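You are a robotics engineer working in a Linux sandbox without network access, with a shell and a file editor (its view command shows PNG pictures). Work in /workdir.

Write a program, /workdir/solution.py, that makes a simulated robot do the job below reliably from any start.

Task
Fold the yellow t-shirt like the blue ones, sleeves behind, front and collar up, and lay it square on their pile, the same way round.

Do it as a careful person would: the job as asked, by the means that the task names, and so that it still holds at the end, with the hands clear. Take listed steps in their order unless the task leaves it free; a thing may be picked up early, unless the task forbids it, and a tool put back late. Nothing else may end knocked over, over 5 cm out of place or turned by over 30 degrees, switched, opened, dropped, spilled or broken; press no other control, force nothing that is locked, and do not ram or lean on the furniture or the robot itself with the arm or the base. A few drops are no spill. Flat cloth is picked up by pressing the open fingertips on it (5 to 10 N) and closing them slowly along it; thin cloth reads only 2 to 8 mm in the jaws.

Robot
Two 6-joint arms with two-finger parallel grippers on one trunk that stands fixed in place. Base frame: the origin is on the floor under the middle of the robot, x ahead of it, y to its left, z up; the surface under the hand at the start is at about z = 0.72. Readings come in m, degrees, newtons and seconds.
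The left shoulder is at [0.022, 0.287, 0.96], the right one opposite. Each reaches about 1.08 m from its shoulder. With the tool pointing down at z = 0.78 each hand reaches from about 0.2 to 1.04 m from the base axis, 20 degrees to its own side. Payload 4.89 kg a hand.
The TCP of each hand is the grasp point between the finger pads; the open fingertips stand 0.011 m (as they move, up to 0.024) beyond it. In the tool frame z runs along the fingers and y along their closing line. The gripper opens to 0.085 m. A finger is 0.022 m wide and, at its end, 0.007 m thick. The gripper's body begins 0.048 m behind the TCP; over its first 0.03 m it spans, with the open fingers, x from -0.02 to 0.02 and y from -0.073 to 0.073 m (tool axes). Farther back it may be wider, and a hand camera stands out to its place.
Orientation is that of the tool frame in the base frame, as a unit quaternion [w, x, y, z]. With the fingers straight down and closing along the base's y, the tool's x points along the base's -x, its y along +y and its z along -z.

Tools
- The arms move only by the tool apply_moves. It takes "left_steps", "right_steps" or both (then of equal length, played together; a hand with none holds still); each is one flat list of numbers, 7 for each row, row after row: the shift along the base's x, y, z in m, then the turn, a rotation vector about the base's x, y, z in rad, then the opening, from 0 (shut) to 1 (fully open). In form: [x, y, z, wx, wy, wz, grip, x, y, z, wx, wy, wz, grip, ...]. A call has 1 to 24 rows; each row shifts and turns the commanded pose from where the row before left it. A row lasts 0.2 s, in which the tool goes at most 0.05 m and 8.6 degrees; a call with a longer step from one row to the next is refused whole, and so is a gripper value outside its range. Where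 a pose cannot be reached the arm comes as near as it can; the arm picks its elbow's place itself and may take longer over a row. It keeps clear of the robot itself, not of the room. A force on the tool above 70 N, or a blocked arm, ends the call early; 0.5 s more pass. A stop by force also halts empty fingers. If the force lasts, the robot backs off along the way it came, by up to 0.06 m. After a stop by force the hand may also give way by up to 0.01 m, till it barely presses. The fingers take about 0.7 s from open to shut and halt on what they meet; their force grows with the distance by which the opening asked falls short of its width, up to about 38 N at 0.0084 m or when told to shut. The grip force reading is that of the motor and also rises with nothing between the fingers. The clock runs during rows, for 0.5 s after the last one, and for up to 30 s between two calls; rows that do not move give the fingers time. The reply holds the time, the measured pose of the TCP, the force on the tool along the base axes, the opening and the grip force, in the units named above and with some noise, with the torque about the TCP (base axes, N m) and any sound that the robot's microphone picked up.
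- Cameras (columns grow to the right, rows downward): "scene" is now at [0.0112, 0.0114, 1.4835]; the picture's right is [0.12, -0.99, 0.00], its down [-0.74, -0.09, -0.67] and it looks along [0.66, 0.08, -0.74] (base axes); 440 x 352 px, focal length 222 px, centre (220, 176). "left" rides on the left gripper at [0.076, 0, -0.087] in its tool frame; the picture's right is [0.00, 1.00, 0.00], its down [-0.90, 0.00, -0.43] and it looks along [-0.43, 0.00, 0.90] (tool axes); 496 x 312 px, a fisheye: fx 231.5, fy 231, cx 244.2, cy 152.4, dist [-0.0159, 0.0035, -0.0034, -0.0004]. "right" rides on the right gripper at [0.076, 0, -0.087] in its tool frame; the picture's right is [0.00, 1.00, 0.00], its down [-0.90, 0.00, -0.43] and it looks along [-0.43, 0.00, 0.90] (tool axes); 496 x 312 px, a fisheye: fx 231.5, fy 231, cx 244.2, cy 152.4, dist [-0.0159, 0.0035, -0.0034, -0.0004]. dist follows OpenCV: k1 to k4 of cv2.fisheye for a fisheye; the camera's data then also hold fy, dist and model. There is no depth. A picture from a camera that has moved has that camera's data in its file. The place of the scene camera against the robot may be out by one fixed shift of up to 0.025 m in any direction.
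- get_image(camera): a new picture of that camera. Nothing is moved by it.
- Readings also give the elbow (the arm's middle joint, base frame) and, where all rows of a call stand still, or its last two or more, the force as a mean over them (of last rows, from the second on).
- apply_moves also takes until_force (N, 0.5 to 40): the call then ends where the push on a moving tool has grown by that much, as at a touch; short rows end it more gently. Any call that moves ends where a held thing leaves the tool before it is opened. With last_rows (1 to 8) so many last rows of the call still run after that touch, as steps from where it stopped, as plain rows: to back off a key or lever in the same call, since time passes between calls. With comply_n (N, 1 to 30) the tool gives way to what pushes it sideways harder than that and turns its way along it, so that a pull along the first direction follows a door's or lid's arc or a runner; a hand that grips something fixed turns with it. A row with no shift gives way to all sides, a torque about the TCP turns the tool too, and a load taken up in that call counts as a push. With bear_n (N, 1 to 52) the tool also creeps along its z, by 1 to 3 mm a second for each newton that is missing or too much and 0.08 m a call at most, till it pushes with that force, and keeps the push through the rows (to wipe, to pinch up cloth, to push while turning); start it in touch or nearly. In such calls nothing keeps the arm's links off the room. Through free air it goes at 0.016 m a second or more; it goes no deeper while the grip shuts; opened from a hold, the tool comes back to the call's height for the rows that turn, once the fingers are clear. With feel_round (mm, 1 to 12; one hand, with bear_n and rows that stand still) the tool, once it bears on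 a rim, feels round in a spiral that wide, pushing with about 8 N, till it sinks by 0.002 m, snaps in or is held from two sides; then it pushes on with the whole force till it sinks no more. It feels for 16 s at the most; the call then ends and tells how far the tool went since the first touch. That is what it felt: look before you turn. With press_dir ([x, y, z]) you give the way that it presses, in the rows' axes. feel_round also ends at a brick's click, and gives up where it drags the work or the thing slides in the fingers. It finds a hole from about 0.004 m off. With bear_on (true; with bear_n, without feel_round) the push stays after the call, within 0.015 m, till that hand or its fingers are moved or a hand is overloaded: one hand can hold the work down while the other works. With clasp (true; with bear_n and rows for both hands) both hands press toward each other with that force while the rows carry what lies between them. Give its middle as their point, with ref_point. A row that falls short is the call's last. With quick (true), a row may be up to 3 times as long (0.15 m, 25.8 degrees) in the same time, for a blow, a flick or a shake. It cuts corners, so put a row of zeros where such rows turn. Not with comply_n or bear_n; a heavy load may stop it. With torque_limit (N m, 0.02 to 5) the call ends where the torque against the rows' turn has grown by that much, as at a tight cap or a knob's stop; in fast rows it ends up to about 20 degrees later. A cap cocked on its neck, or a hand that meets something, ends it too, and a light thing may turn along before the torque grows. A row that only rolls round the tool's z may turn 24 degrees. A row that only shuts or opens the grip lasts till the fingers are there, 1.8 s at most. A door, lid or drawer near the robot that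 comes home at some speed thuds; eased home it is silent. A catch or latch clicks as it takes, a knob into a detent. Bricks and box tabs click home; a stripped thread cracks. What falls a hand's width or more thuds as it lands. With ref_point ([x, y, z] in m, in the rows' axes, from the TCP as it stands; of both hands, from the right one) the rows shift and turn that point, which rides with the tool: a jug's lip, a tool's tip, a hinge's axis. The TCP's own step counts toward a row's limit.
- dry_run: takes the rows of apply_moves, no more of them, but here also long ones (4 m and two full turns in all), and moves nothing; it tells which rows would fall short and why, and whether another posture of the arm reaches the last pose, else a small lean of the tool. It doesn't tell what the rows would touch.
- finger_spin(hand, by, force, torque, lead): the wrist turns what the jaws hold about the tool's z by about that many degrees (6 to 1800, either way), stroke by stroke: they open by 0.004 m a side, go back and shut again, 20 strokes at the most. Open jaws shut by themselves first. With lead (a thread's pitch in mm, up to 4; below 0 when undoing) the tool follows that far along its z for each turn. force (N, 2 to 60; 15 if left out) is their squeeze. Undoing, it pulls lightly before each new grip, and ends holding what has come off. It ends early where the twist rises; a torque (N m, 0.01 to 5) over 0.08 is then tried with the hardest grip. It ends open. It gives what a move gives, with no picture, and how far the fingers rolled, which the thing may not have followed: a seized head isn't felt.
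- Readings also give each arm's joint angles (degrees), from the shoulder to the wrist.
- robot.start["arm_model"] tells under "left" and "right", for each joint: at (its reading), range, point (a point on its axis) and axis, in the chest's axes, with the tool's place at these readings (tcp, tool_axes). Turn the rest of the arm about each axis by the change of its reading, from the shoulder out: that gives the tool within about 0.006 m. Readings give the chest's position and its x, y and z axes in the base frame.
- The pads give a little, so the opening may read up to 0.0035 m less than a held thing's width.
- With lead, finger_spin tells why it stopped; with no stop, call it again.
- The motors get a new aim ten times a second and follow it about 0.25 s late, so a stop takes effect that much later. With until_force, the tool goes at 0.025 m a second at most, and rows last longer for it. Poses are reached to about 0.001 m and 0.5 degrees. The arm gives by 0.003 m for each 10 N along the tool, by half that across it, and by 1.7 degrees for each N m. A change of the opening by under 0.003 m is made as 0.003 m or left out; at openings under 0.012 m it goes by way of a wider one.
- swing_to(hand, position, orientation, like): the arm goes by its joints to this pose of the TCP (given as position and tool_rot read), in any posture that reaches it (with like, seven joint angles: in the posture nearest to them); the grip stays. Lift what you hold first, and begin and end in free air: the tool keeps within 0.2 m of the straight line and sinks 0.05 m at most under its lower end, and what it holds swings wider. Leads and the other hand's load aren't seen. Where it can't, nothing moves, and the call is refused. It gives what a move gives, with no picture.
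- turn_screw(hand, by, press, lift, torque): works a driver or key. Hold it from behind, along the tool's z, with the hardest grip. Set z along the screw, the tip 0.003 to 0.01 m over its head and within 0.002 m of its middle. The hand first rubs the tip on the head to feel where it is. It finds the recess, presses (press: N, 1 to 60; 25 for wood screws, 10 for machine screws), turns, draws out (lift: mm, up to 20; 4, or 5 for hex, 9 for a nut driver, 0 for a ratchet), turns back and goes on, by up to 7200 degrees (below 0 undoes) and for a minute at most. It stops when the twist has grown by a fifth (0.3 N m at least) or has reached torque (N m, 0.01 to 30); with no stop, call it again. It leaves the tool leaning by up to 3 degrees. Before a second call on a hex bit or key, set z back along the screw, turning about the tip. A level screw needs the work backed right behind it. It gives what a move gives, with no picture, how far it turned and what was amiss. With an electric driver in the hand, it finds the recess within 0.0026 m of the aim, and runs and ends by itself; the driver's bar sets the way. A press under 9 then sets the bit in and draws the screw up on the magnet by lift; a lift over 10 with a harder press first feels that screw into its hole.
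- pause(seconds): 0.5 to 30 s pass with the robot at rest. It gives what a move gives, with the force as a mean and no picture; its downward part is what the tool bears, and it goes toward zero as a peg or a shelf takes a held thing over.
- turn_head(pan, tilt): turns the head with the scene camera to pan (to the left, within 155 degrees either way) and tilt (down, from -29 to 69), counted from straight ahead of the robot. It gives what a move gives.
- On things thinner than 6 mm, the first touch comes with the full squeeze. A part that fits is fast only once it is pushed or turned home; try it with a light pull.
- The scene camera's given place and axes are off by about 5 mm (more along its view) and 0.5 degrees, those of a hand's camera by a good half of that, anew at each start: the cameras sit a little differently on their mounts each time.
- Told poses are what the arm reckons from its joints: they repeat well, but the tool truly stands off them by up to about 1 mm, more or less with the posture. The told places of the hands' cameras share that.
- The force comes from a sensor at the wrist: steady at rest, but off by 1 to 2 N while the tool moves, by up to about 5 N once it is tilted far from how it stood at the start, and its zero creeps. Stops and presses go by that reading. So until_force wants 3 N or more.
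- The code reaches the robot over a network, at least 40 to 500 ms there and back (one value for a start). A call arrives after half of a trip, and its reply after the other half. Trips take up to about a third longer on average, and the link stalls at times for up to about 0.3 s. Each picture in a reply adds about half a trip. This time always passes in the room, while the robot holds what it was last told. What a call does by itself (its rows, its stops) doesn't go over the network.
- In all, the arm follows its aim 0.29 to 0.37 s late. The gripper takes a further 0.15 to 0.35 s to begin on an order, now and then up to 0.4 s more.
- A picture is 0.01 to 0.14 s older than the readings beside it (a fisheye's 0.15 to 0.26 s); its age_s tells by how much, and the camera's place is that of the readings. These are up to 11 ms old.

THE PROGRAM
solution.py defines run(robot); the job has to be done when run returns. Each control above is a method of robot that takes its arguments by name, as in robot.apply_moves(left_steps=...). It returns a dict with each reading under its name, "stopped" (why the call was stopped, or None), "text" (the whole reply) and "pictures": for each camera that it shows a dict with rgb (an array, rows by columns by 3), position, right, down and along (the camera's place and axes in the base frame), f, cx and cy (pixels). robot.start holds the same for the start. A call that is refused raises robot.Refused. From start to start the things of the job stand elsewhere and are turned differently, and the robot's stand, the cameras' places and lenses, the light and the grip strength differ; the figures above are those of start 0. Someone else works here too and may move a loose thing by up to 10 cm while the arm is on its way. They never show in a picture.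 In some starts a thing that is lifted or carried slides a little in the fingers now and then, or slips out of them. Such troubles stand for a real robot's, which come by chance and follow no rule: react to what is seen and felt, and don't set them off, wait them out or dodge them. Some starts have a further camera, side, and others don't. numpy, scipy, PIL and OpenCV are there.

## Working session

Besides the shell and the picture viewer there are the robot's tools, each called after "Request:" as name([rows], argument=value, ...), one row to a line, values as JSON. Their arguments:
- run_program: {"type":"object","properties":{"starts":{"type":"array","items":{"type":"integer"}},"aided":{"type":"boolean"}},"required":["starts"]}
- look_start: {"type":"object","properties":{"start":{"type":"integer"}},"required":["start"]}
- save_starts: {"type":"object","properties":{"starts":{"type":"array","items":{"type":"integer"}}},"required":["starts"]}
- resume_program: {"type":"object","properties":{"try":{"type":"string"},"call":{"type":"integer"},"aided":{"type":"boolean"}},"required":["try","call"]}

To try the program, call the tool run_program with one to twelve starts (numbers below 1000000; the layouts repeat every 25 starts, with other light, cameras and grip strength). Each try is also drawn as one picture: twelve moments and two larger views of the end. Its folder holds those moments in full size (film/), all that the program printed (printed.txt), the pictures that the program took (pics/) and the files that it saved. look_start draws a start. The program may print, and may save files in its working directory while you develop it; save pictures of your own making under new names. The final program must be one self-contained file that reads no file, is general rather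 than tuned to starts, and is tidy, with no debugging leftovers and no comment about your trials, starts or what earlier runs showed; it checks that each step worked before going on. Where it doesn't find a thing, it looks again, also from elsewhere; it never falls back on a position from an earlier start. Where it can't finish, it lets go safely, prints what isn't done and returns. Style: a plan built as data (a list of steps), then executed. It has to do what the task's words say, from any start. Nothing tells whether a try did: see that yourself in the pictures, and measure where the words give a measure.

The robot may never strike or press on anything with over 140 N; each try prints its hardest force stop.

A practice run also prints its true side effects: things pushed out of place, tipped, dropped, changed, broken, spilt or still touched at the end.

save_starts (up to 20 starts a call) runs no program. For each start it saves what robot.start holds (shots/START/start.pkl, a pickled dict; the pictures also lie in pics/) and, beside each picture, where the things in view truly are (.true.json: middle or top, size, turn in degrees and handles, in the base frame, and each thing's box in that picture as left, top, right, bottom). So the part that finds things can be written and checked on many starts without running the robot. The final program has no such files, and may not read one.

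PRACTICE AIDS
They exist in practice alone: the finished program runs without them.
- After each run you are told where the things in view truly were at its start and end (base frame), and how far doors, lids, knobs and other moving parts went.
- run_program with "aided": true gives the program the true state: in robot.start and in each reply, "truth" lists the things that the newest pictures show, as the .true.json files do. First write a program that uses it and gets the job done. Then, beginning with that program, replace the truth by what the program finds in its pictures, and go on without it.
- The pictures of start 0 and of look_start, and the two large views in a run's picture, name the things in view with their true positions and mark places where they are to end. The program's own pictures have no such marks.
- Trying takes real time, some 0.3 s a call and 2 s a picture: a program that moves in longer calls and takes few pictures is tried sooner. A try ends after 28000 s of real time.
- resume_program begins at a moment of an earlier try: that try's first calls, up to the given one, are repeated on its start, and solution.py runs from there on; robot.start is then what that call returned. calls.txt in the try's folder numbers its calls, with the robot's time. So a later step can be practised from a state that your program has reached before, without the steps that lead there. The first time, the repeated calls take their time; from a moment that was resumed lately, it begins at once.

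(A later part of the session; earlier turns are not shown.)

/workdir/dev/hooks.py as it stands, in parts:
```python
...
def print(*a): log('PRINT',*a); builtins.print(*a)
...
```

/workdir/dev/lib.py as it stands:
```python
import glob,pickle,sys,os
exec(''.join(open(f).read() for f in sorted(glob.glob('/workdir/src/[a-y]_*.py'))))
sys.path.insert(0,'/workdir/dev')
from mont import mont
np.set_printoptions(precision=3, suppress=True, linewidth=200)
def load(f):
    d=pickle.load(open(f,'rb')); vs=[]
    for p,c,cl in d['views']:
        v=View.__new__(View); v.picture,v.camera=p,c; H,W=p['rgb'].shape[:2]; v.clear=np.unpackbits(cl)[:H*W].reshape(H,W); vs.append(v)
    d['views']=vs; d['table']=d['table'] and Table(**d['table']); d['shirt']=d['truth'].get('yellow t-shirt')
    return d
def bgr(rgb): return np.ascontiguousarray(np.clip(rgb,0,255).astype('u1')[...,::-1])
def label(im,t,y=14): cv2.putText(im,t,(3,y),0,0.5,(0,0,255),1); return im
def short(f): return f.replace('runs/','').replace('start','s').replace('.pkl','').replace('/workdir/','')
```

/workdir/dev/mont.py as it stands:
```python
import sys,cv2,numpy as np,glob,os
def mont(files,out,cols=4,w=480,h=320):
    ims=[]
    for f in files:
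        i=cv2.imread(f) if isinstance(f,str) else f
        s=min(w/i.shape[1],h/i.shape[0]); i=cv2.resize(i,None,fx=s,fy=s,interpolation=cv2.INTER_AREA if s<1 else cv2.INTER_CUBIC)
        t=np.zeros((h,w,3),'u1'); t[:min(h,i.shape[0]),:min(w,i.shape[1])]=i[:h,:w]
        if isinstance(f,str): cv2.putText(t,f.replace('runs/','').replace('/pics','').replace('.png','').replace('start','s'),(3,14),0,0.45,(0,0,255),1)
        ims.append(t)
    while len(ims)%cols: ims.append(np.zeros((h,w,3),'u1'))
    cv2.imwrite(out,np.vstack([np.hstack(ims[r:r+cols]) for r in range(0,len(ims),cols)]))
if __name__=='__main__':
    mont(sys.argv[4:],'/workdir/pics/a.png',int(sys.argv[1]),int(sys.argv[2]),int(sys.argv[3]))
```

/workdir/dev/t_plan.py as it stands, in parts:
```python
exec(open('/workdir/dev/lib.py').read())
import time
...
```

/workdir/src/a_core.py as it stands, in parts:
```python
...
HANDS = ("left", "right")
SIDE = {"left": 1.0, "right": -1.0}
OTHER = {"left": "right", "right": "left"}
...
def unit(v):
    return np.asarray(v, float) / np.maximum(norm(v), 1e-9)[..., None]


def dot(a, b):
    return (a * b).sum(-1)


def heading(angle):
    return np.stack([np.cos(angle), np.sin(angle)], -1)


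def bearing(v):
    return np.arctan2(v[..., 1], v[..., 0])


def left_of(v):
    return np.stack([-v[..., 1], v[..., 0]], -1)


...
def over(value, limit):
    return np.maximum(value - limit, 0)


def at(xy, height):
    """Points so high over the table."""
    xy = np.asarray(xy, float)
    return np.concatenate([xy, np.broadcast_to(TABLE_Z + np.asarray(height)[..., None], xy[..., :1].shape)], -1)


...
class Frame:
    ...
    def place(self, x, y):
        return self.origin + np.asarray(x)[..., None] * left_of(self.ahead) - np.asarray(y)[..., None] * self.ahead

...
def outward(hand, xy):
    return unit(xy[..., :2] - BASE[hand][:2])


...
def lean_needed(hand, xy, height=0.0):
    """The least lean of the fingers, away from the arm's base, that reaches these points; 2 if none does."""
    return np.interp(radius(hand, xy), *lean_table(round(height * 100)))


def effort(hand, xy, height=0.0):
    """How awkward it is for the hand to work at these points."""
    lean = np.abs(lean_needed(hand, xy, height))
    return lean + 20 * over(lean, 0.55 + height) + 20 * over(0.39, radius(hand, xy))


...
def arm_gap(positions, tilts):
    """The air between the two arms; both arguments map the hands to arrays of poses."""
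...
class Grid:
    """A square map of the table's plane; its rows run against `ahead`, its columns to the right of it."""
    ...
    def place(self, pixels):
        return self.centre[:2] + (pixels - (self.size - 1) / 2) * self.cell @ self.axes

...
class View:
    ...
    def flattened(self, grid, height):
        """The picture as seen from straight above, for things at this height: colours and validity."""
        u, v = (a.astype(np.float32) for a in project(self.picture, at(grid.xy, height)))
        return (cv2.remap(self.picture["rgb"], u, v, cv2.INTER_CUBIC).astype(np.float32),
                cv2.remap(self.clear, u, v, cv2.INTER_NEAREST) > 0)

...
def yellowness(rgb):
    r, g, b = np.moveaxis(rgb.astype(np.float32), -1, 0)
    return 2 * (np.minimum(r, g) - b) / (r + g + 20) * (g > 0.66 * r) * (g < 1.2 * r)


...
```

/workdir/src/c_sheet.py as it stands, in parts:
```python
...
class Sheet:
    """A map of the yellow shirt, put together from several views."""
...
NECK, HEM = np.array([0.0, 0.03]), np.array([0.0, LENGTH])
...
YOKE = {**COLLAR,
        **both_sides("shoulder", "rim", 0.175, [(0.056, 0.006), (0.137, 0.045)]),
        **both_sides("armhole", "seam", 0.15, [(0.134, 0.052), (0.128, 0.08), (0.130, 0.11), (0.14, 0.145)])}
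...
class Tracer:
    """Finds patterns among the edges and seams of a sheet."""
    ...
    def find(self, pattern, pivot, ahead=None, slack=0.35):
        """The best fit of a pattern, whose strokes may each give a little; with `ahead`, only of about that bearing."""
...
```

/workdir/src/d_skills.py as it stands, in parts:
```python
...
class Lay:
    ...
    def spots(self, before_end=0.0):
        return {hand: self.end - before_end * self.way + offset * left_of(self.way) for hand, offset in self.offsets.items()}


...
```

View /workdir/pics/a.png

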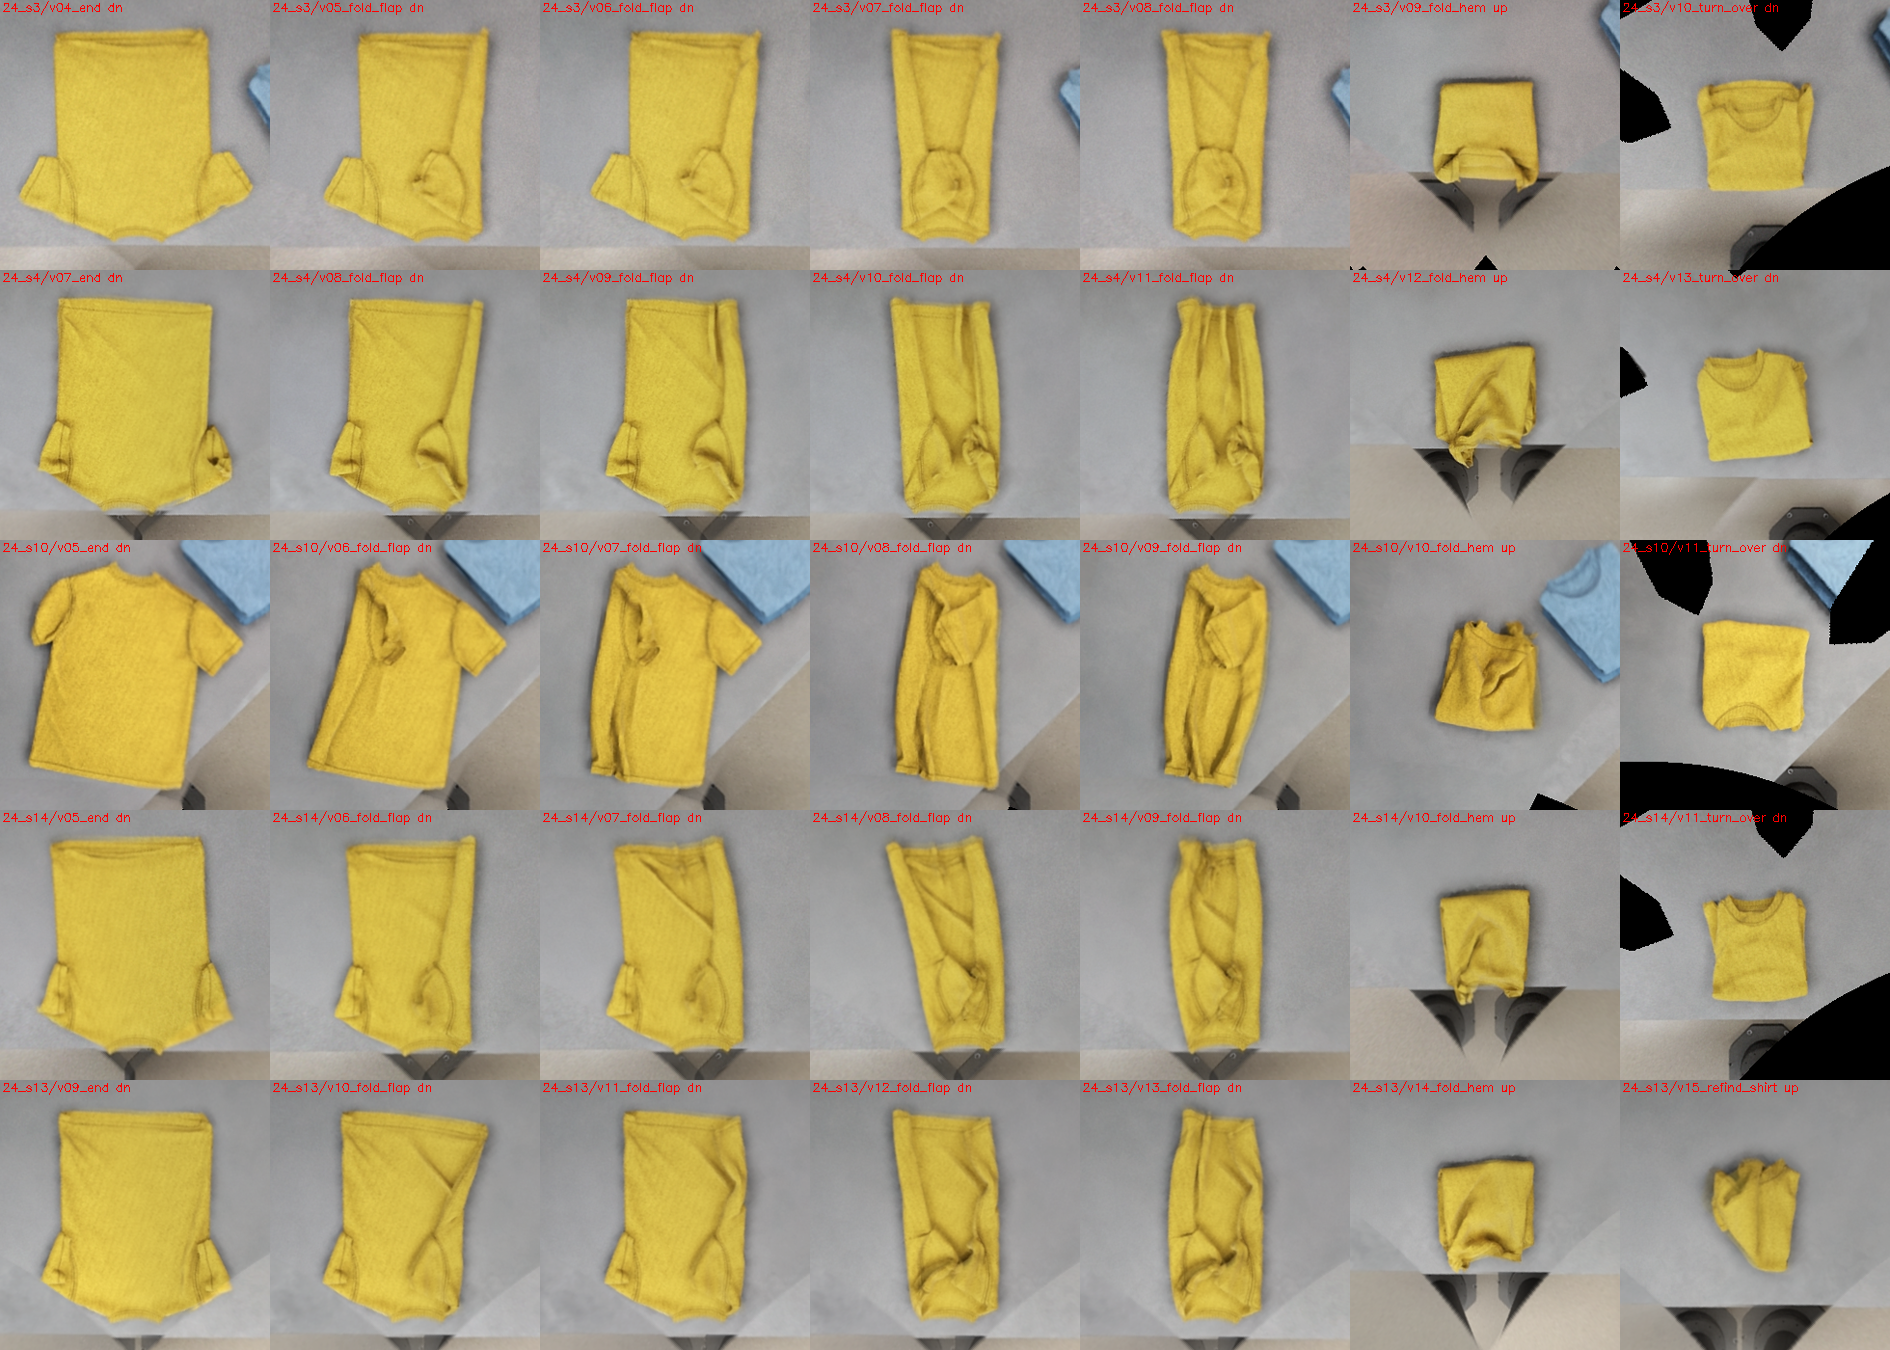

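```bash
cd /workdir && cat > dev/sleeves.py <<'EOF'
exec(open('/workdir/dev/lib.py').read())
ims=[]
for f in sys.argv[1:]:
    d=load(f); sh=Sheet(d['views'],d['centre'],d['table']); y=Tracer(sh).find(YOKE,NECK)
    for side in (1,-1):
        c=y.place(side*0.18,0.12); g=Grid(c,0.1,0.0009,tuple(y.ahead))
        for v in d['views'][:2]:
            rgb,valid=v.flattened(g,0.008); m=yellowness(rgb)>0.4; med=np.median(rgb[m],0).mean() if m.any() else 100
            ims.append(label(bgr((rgb-med*.4)*1.9),short(f)[2:12]+v.camera[0]))
mont(ims,'/workdir/pics/a.png',8,222,222)
EOF
rm -f pics/a.png; R=runs/024_start; python3 dev/sleeves.py ${R}4/v07*.pkl ${R}14/v05*.pkl ${R}13/v09*.pkl ${R}1/v04*.pkl ${R}2/v06*.pkl ${R}5/v04*.pkl ${R}6/v04*.pkl ${R}8/v04*.pkl; cat dev/t_plan.py
```

```text
exec(open('/workdir/dev/lib.py').read())
import time
L=pickle.load(open('dev/layouts.pkl','rb'))
L[9]=dict(table=vars(Table(heading(np.radians(-45)),.48,1.225,-.8,.6)),pile=np.array([.148,-.877]),ahead=heading(np.radians(-59)))
L[7]=dict(table=vars(Table(heading(np.radians(45)),.427,1.18,-.84,.557)),pile=np.array([.9,.14]),ahead=heading(np.radians(59)))
L[10]=dict(table=vars(Table(heading(np.radians(45)),.48,1.23,-.85,.56)),pile=np.array([.878,.107]),ahead=heading(np.radians(40)))
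L[12]['table'].update(right=-.65,left=.75)
if __name__=='__main__':
  print([(r,round(float(np.degrees(lean_needed('left',BASE['left'][:2]+[r,0]))))) for r in (.85,.88,.9,.93,.96,1.,1.03,1.06,1.09)])
  for n in sorted(L):
    d=L[n]; j=Job.__new__(Job); j.table=Table(**d['table']); j.pile=Box(d['pile'],d['ahead'],.18,.214,.042); o=[]; t=time.time()
    for hang,half,fr in ((.36,.127,lambda e,w:Frame(e+0.07*w,w)),(.4,.135,lambda e,w:Frame(e-0.4*w,-w))):
        lay=j.plan_lay({h:half*SIDE[h] for h in HANDS},hang,0.159,lambda e,w:j.folding_effort(fr(e,w)),np.array([.65,0])); f=fr(lay.end,lay.way)
        o.append('%s %4d r%.2f c%.1f f%.1f room %.3f'%(lay.end.round(2),np.degrees(bearing(lay.way)),lay.run,lay.cost,j.folding_effort(f),min(j.room(f.place(s*x,y)) for s in (1,-1) for x,y in ((.05,0),(.137,.045),(.22,.12),(.159,.43)))))
    print(n,'%.2f'%j.table.near,' | '.join(o),'t%.1f'%(time.time()-t))
```

View /workdir/pics/a.png

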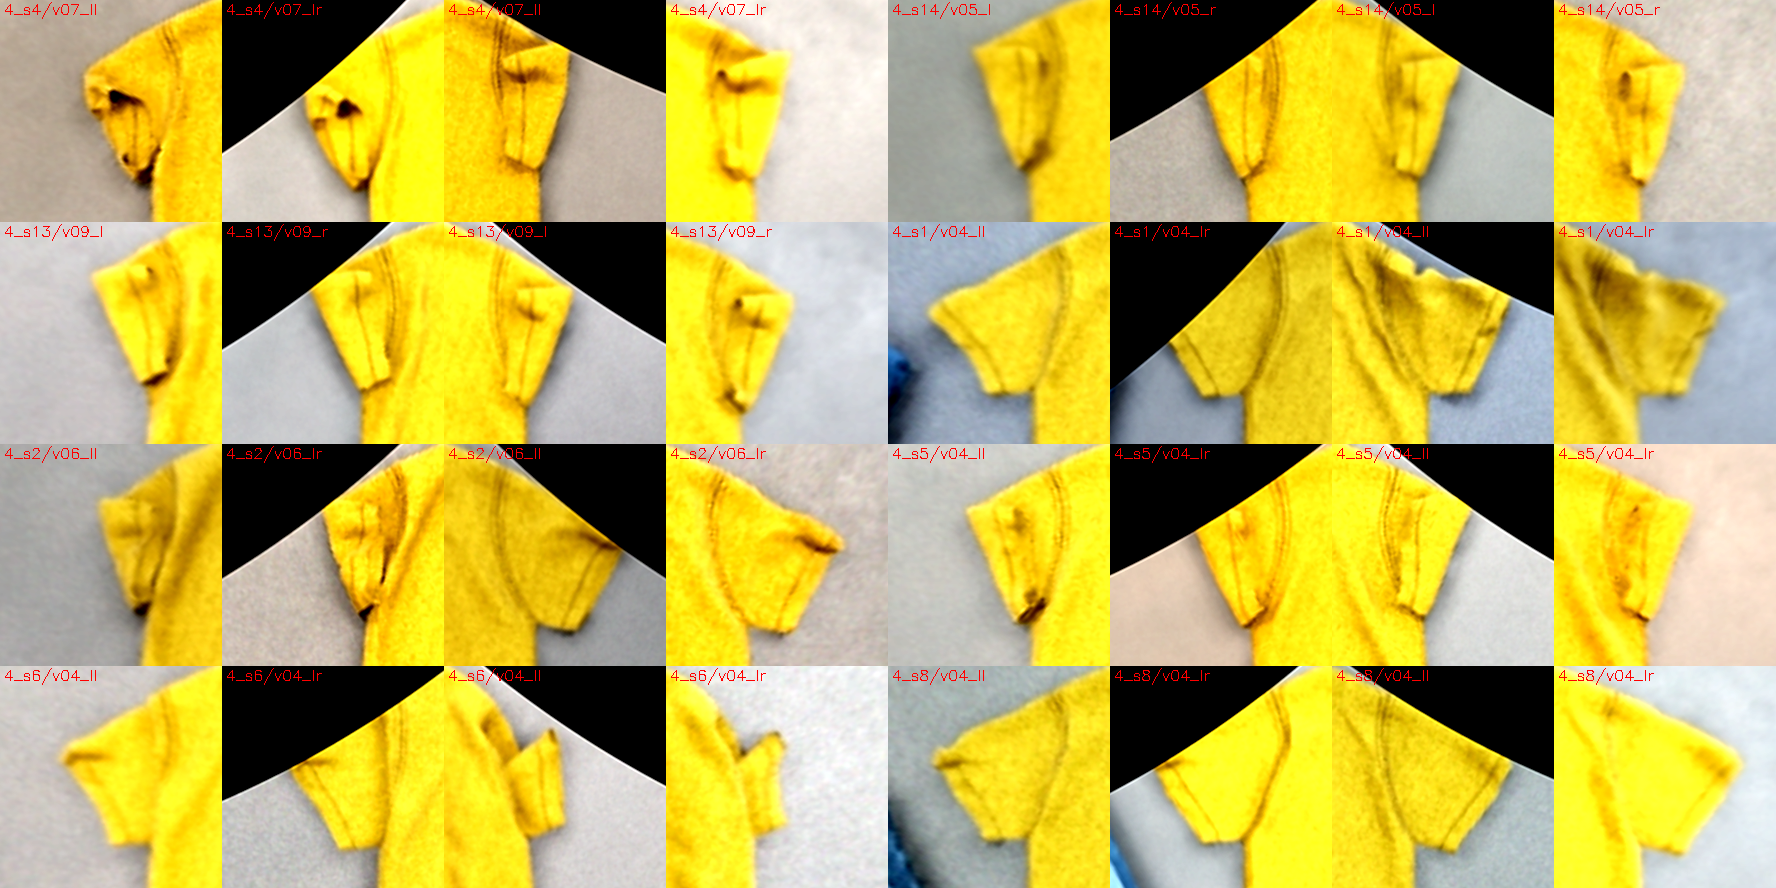

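```bash
cd /workdir && cat > dev/t_two.py <<'EOF'
exec(open('/workdir/dev/lib.py').read())
def need(spots,height,mode):
    splay=np.ones(spots['left'].shape[:-1])
    mid=(spots['left']+spots['right'])/2
    lat=left_of(unit(outward('left',mid)+outward('right',mid)))
    for trial in (0.0,0.12,0.24,0.36,0.48):
        tilts={}
        for h in HANDS:
            xy=spots[h]; d=unit(spots[OTHER[h]]-xy) if mode==0 else -SIDE[h]*lat if mode==1 else unit(unit(spots[OTHER[h]]-xy)-SIDE[h]*lat)
            tilt,out=trial*d,outward(h,xy); lean=np.minimum(lean_needed(h,xy,height),1.0)
            tilts[h]=tilt+(over(lean,dot(tilt,out))*(lean>0))[...,None]*out
        ok=arm_gap({h:at(spots[h],height) for h in HANDS},tilts)>0.018
        splay=np.where((splay==1)&ok,trial,splay)
    return splay
sk=np.radians(np.arange(40,141,10))
print('skew',np.degrees(sk))
for x in (0.62,0.72,0.82):
  for y in (-0.16,0,0.16):
    o=[]
    for mode in (0,1,2):
        mid=np.array([x,y]); line=0.13*heading(np.pi/2-sk)   # left hand far
        s=need({'left':mid+line,'right':mid-line},0.03,mode); o.append(''.join('X' if v==1 else str(int(round(v/.12))) for v in s))
    print(x,y,o, np.degrees(bearing(outward('right',mid)-outward('left',mid))-np.pi/2).round())
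EOF
python3 dev/t_two.py; python3 dev/t_plan.py
```

```text
skew [ 40.  50.  60.  70.  80.  90. 100. 110. 120. 130. 140.]
0.62 -0.16 ['0000000013X', '00000000124', '00000000112'] -11.0
0.62 0 ['000000000XX', '0000000004X', '00000000012'] 0.0
0.62 0.16 ['0000000023X', '000000004XX', '00000000122'] 11.0
0.72 -0.16 ['000000124XX', '0000001234X', '0000001234X'] -10.0
0.72 0 ['00000000XXX', '0000000034X', '00000000123'] 0.0
0.72 0.16 ['0000000XXXX', '000000034XX', '000000012XX'] 10.0
0.82 -0.16 ['0000014XXXX', '00000123XXX', '00000123XXX'] -9.0
0.82 0 ['00000124XXX', '000001234XX', '0000012234X'] 0.0
0.82 0.16 ['0000001XXXX', '000000234XX', '00000011234'] 9.0
[(0.85, 0), (0.88, 0), (0.9, 0), (0.93, 6), (0.96, 13), (1.0, 23), (1.03, 33), (1.06, 49), (1.09, 115)]
0 0.48 [0.86 0.04]    0 r0.40 c0.2 f0.1 room 0.021 | [0.89 0.04]    0 r0.45 c1.3 f0.9 room 0.007 t0.5
1 0.43 [0.84 0.01]    0 r0.40 c0.0 f0.0 room 0.047 | [0.86 0.01]   -5 r0.45 c0.3 f0.2 room 0.029 t0.6
2 0.39 [ 0.84 -0.01]    0 r0.40 c0.0 f0.0 room 0.088 | [0.84 0.01]    0 r0.45 c0.0 f0.0 room 0.050 t0.6
3 0.58 [0.96 0.06]   -5 r0.40 c1.7 f1.0 room 0.006 | [0.99 0.01]    0 r0.45 c5.5 f4.6 room 0.006 t0.4
4 0.48 [0.86 0.01]    0 r0.40 c0.2 f0.1 room 0.025 | [0.89 0.01]    0 r0.45 c1.0 f0.8 room 0.010 t0.5
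5 0.48 [0.86 0.01]    0 r0.40 c0.2 f0.1 room 0.020 | [0.89 0.01]    0 r0.45 c1.4 f1.1 room 0.005 t0.5
6 0.53 [ 0.91 -0.01]    0 r0.40 c0.4 f0.3 room 0.024 | [ 0.94 -0.01]    0 r0.45 c2.6 f2.2 room 0.010 t0.4
7 0.43 [0.76 0.29]  -18 r0.40 c1.5 f1.0 room -0.001 | [0.79 0.34]  -12 r0.45 c3.1 f2.4 room 0.003 t0.5
8 0.53 [0.91 0.11]    0 r0.40 c0.6 f0.4 room 0.023 | [0.94 0.04]    0 r0.45 c2.9 f2.4 room 0.008 t0.4
9 0.48 [ 0.86 -0.26]   18 r0.40 c1.7 f1.1 room 0.010 | [ 0.89 -0.24]   18 r0.45 c4.3 f3.3 room -0.008 t0.3
10 0.48 [0.79 0.34]  -12 r0.40 c2.8 f1.7 room -0.014 | [0.79 0.34]  -12 r0.45 c5.9 f4.2 room -0.022 t0.4
11 0.58 [0.96 0.11]  -23 r0.40 c3.2 f1.9 room -0.014 | [0.96 0.11]  -23 r0.45 c6.1 f4.2 room -0.006 t0.3
12 0.48 [0.74 0.41]  -12 r0.40 c11.0 f7.9 room -0.101 | [0.86 0.16]  -41 r0.45 c10.7 f7.0 room 0.009 t0.3
13 0.43 [ 0.84 -0.01]    0 r0.40 c0.1 f0.0 room 0.043 | [ 0.86 -0.01]    0 r0.45 c0.2 f0.1 room 0.029 t0.6
14 0.48 [0.86 0.01]    0 r0.40 c0.2 f0.1 room 0.024 | [0.89 0.01]    0 r0.45 c1.1 f0.8 room 0.009 t0.5
15 0.48 [0.86 0.01]    0 r0.40 c0.2 f0.1 room 0.022 | [0.89 0.01]    0 r0.45 c1.1 f0.9 room 0.008 t0.5
17 0.53 [0.91 0.01]    0 r0.40 c0.4 f0.3 room 0.025 | [0.94 0.01]    0 r0.45 c2.6 f2.2 room 0.010 t0.4
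18 0.48 [0.86 0.01]    0 r0.40 c0.2 f0.1 room 0.025 | [0.89 0.01]    0 r0.45 c1.0 f0.8 room 0.010 t0.5
19 0.48 [0.86 0.01]    0 r0.40 c0.2 f0.1 room 0.022 | [0.89 0.01]    0 r0.45 c1.2 f0.9 room 0.008 t0.4
20 0.53 [ 0.91 -0.01]    0 r0.40 c0.4 f0.3 room 0.018 | [ 0.94 -0.01]    0 r0.45 c3.1 f2.6 room 0.004 t0.4
21 0.58 [0.96 0.01]    0 r0.40 c1.0 f0.5 room 0.022 | [0.99 0.01]    0 r0.45 c5.4 f4.5 room 0.007 t0.3
22 0.53 [0.91 0.01]    0 r0.40 c0.4 f0.3 room 0.018 | [0.94 0.01]    0 r0.45 c3.2 f2.6 room 0.003 t0.3
23 0.53 [0.91 0.01]    0 r0.40 c0.4 f0.3 room 0.020 | [0.94 0.01]    0 r0.45 c3.0 f2.4 room 0.006 t0.4
24 0.53 [ 0.91 -0.01]    0 r0.40 c0.4 f0.3 room 0.026 | [ 0.94 -0.01]    0 r0.45 c2.6 f2.2 room 0.012 t0.4
```

```bash
cd /workdir && grep -E "^  (49|5[0-5]) " runs/024_start4/log.txt | cut -c1-520; echo; grep -E "^  (13[5-9]|140) |^> \[13" runs/024_start8/log.txt | cut -c1-480; echo; grep -E "^  (14[7-9]|150) " runs/024_start14/log.txt | cut -c1-480; sed -n '51,53p' runs/024_start4/calls.txt | cut -c1-900
```

```text
  49 pic right
  50 117.1 lay_by_end/pinch/squeeze/travel/travel l[0.516 0.146 0.76 ] F[0.4 1.  0.1] o41.6 r[ 0.499 -0.119  0.758] F[-0.4 -0.6  0.5] o41.9 
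  51 118.7 spread_out/lay_by_end/pinch/squeeze l[0.516 0.147 0.744] F[0.8 0.4 1.1] o41.6 stopped in row 2 (left hand): the force on the tool changed by as much as was asked; the c
  52 120.3 spread_out/lay_by_end/pinch/squeeze r[ 0.497 -0.118  0.743] F[-0.5 -0.1  1.4] o41.9 stopped in row 2 (right hand): the force on the tool changed by as much as was asked; the 
  53 122.2 spread_out/lay_by_end/pinch/squeeze l[0.533 0.146 0.746] F[1.  1.2 2.3] o7.3 r[ 0.497 -0.118  0.746] F[ 0.3 -0.1  0.6] o26.1 stopped in row 5 (right hand): the force on the tool passed its limit at 70 N (the reading stops so far: 1, the hardest at 70 N
  54 123.8 _run_module_as_main/_run_code/release_all l[0.533 0.146 0.819] F[0.6 0.8 0. ] o29.7 r[ 0.497 -0.118  0.819] F[ 0.3  0.3 -1. ] o30.0  stops so far: 1, the hardest at 70 N
  55 126.5 refind_shirt/see/look/travel/travel l[0.736 0.099 1.11 ] F[0.6 0.1 0. ] o85.1 r[ 0.737 -0.1    1.11 ] F[-0.2 -0.3 -0.3] o85.1  stops so far: 1, the hardest at 70 N

> [131 305s] fold_over {right:[0.581 0.054]} 0.012 0.011 0.035 
  135 pic right
> [135 311s] fold_hem 
> [135 311s] pinch {left:Grip(edge=[0.542 0.196] inward=[ 0.996 -0.091] bite=0.035 rake=0.070 top=0.025 outside=0.012 turn=0.000 force=4.500) right:Grip(edge=[0.547 0.063] inward=[ 0.996 -0.091] bite=0.035 rake=0.070 top=0.025 outside=0.012 turn=0.000 force=4.500)} 
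  136 314.9 fold_hem/pinch/squeeze/travel/travel l[0.553 0.201 0.77 ] F[-0.2 -0.2  0.5] o47.7 r[0.556 0.057 0.77 ] F[0.2 0.2 0. ] o46.7 
  137 317.3 fold_hem/pinch/squeeze l[0.552 0.2   0.744] F[-0.6 -0.6  1.8] o47.7 stopped in row 2 (left hand): the force on the tool changed by as much as was asked; the c
  138 319.5 fold_hem/pinch/squeeze r[0.557 0.056 0.746] F[-0.4  0.7  1. ] o46.7 stopped in row 2 (right hand): the force on the tool changed by as much as was asked; the 
  139 322.1 fold_hem/pinch/squeeze l[0.556 0.199 0.742] F[-54.4   4.6  11.2] o54.3 r[0.579 0.053 0.748] F[-1.9  0.6  6.1] o4.4 
  140 323.9 _run_module_as_main/_run_code/release_all l[0.553 0.2   0.75 ] F[0.4 0.1 1.4] o25.3 r[0.58  0.053 0.761] F[-0.5  0.7  0.3] o28.3 stopped in row 5 (left hand): the force on the tool passed its limit at 73 N (the readings stops so far: 1, the hardest at 73 N

  147 326.2 lay_by_end/pinch/squeeze/travel/travel l[0.528 0.146 0.759] F[ 0.6 -0.2 -0.3] o42.5 r[ 0.496 -0.119  0.759] F[ 0.4 -0.3  0.2] o42.5 
  148 327.9 spread_out/lay_by_end/pinch/squeeze l[0.528 0.146 0.744] F[ 0.7 -1.5  0.6] o42.8 stopped in row 2 (left hand): the force on the tool changed by as much as was asked; the c
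  149 329.7 spread_out/lay_by_end/pinch/squeeze r[ 0.496 -0.119  0.743] F[-0.3 -0.1  1.7] o42.5 stopped in row 2 (right hand): the force on the tool changed by as much as was asked; the 
  150 332.1 spread_out/lay_by_end/pinch/squeeze l[0.548 0.145 0.745] F[-2.1 -0.6  6.8] o4.4 r[ 0.501 -0.119  0.742] F[-45.7   1.9  12.3] o42.8 
51 118.7 s apply_moves
52 120.3 s apply_moves
53 122.2 s apply_moves
```

```bash
cd /workdir && cat >> dev/t_two.py <<'EOF'
print('max abs skew (left far) with splay<=0.24, mode 2; rows x, cols y')
sk=np.radians(np.arange(40,171,5)); ys=np.arange(-0.5,0.55,0.1)
print('    ',ys.round(1))
for x in (0.55,0.62,0.69,0.76,0.83,0.9):
    o=[]
    for y in ys:
        mid=np.array([x,y]); line=0.135*heading(np.pi/2-sk); sp={'left':mid+line,'right':mid-line}
        s=need(sp,0.03,2); bad=(s>0.25); e=sum(effort(h,sp[h]) for h in HANDS)
        i=bad.argmax()-1 if bad.any() else -1
        o.append('%4d%s'%(np.degrees(sk[i]) if not bad[0] else 0,'*' if e[i]>1 else ' '))
    print(x,''.join(o))
EOF
python3 dev/t_two.py | tail -8
```

```text
max abs skew (left far) with splay<=0.24, mode 2; rows x, cols y
     [-0.5 -0.4 -0.3 -0.2 -0.1 -0.   0.1  0.2  0.3  0.4  0.5]
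0.55  125* 125* 135  155  150  150  145  140  135  150  150*
0.62  125* 119* 119* 150  130  140  140  140  135  155* 150*
0.69  119* 115* 115* 119  140  125  130  125  119  160* 155*
0.76  115* 115* 110* 105* 115  135  125  110  115  160* 160*
0.83  115* 110* 105* 105* 100* 105  125  115  170* 165* 160*
0.9  110* 110* 105* 100*  95*  90*  90   95  170* 165* 165*
```

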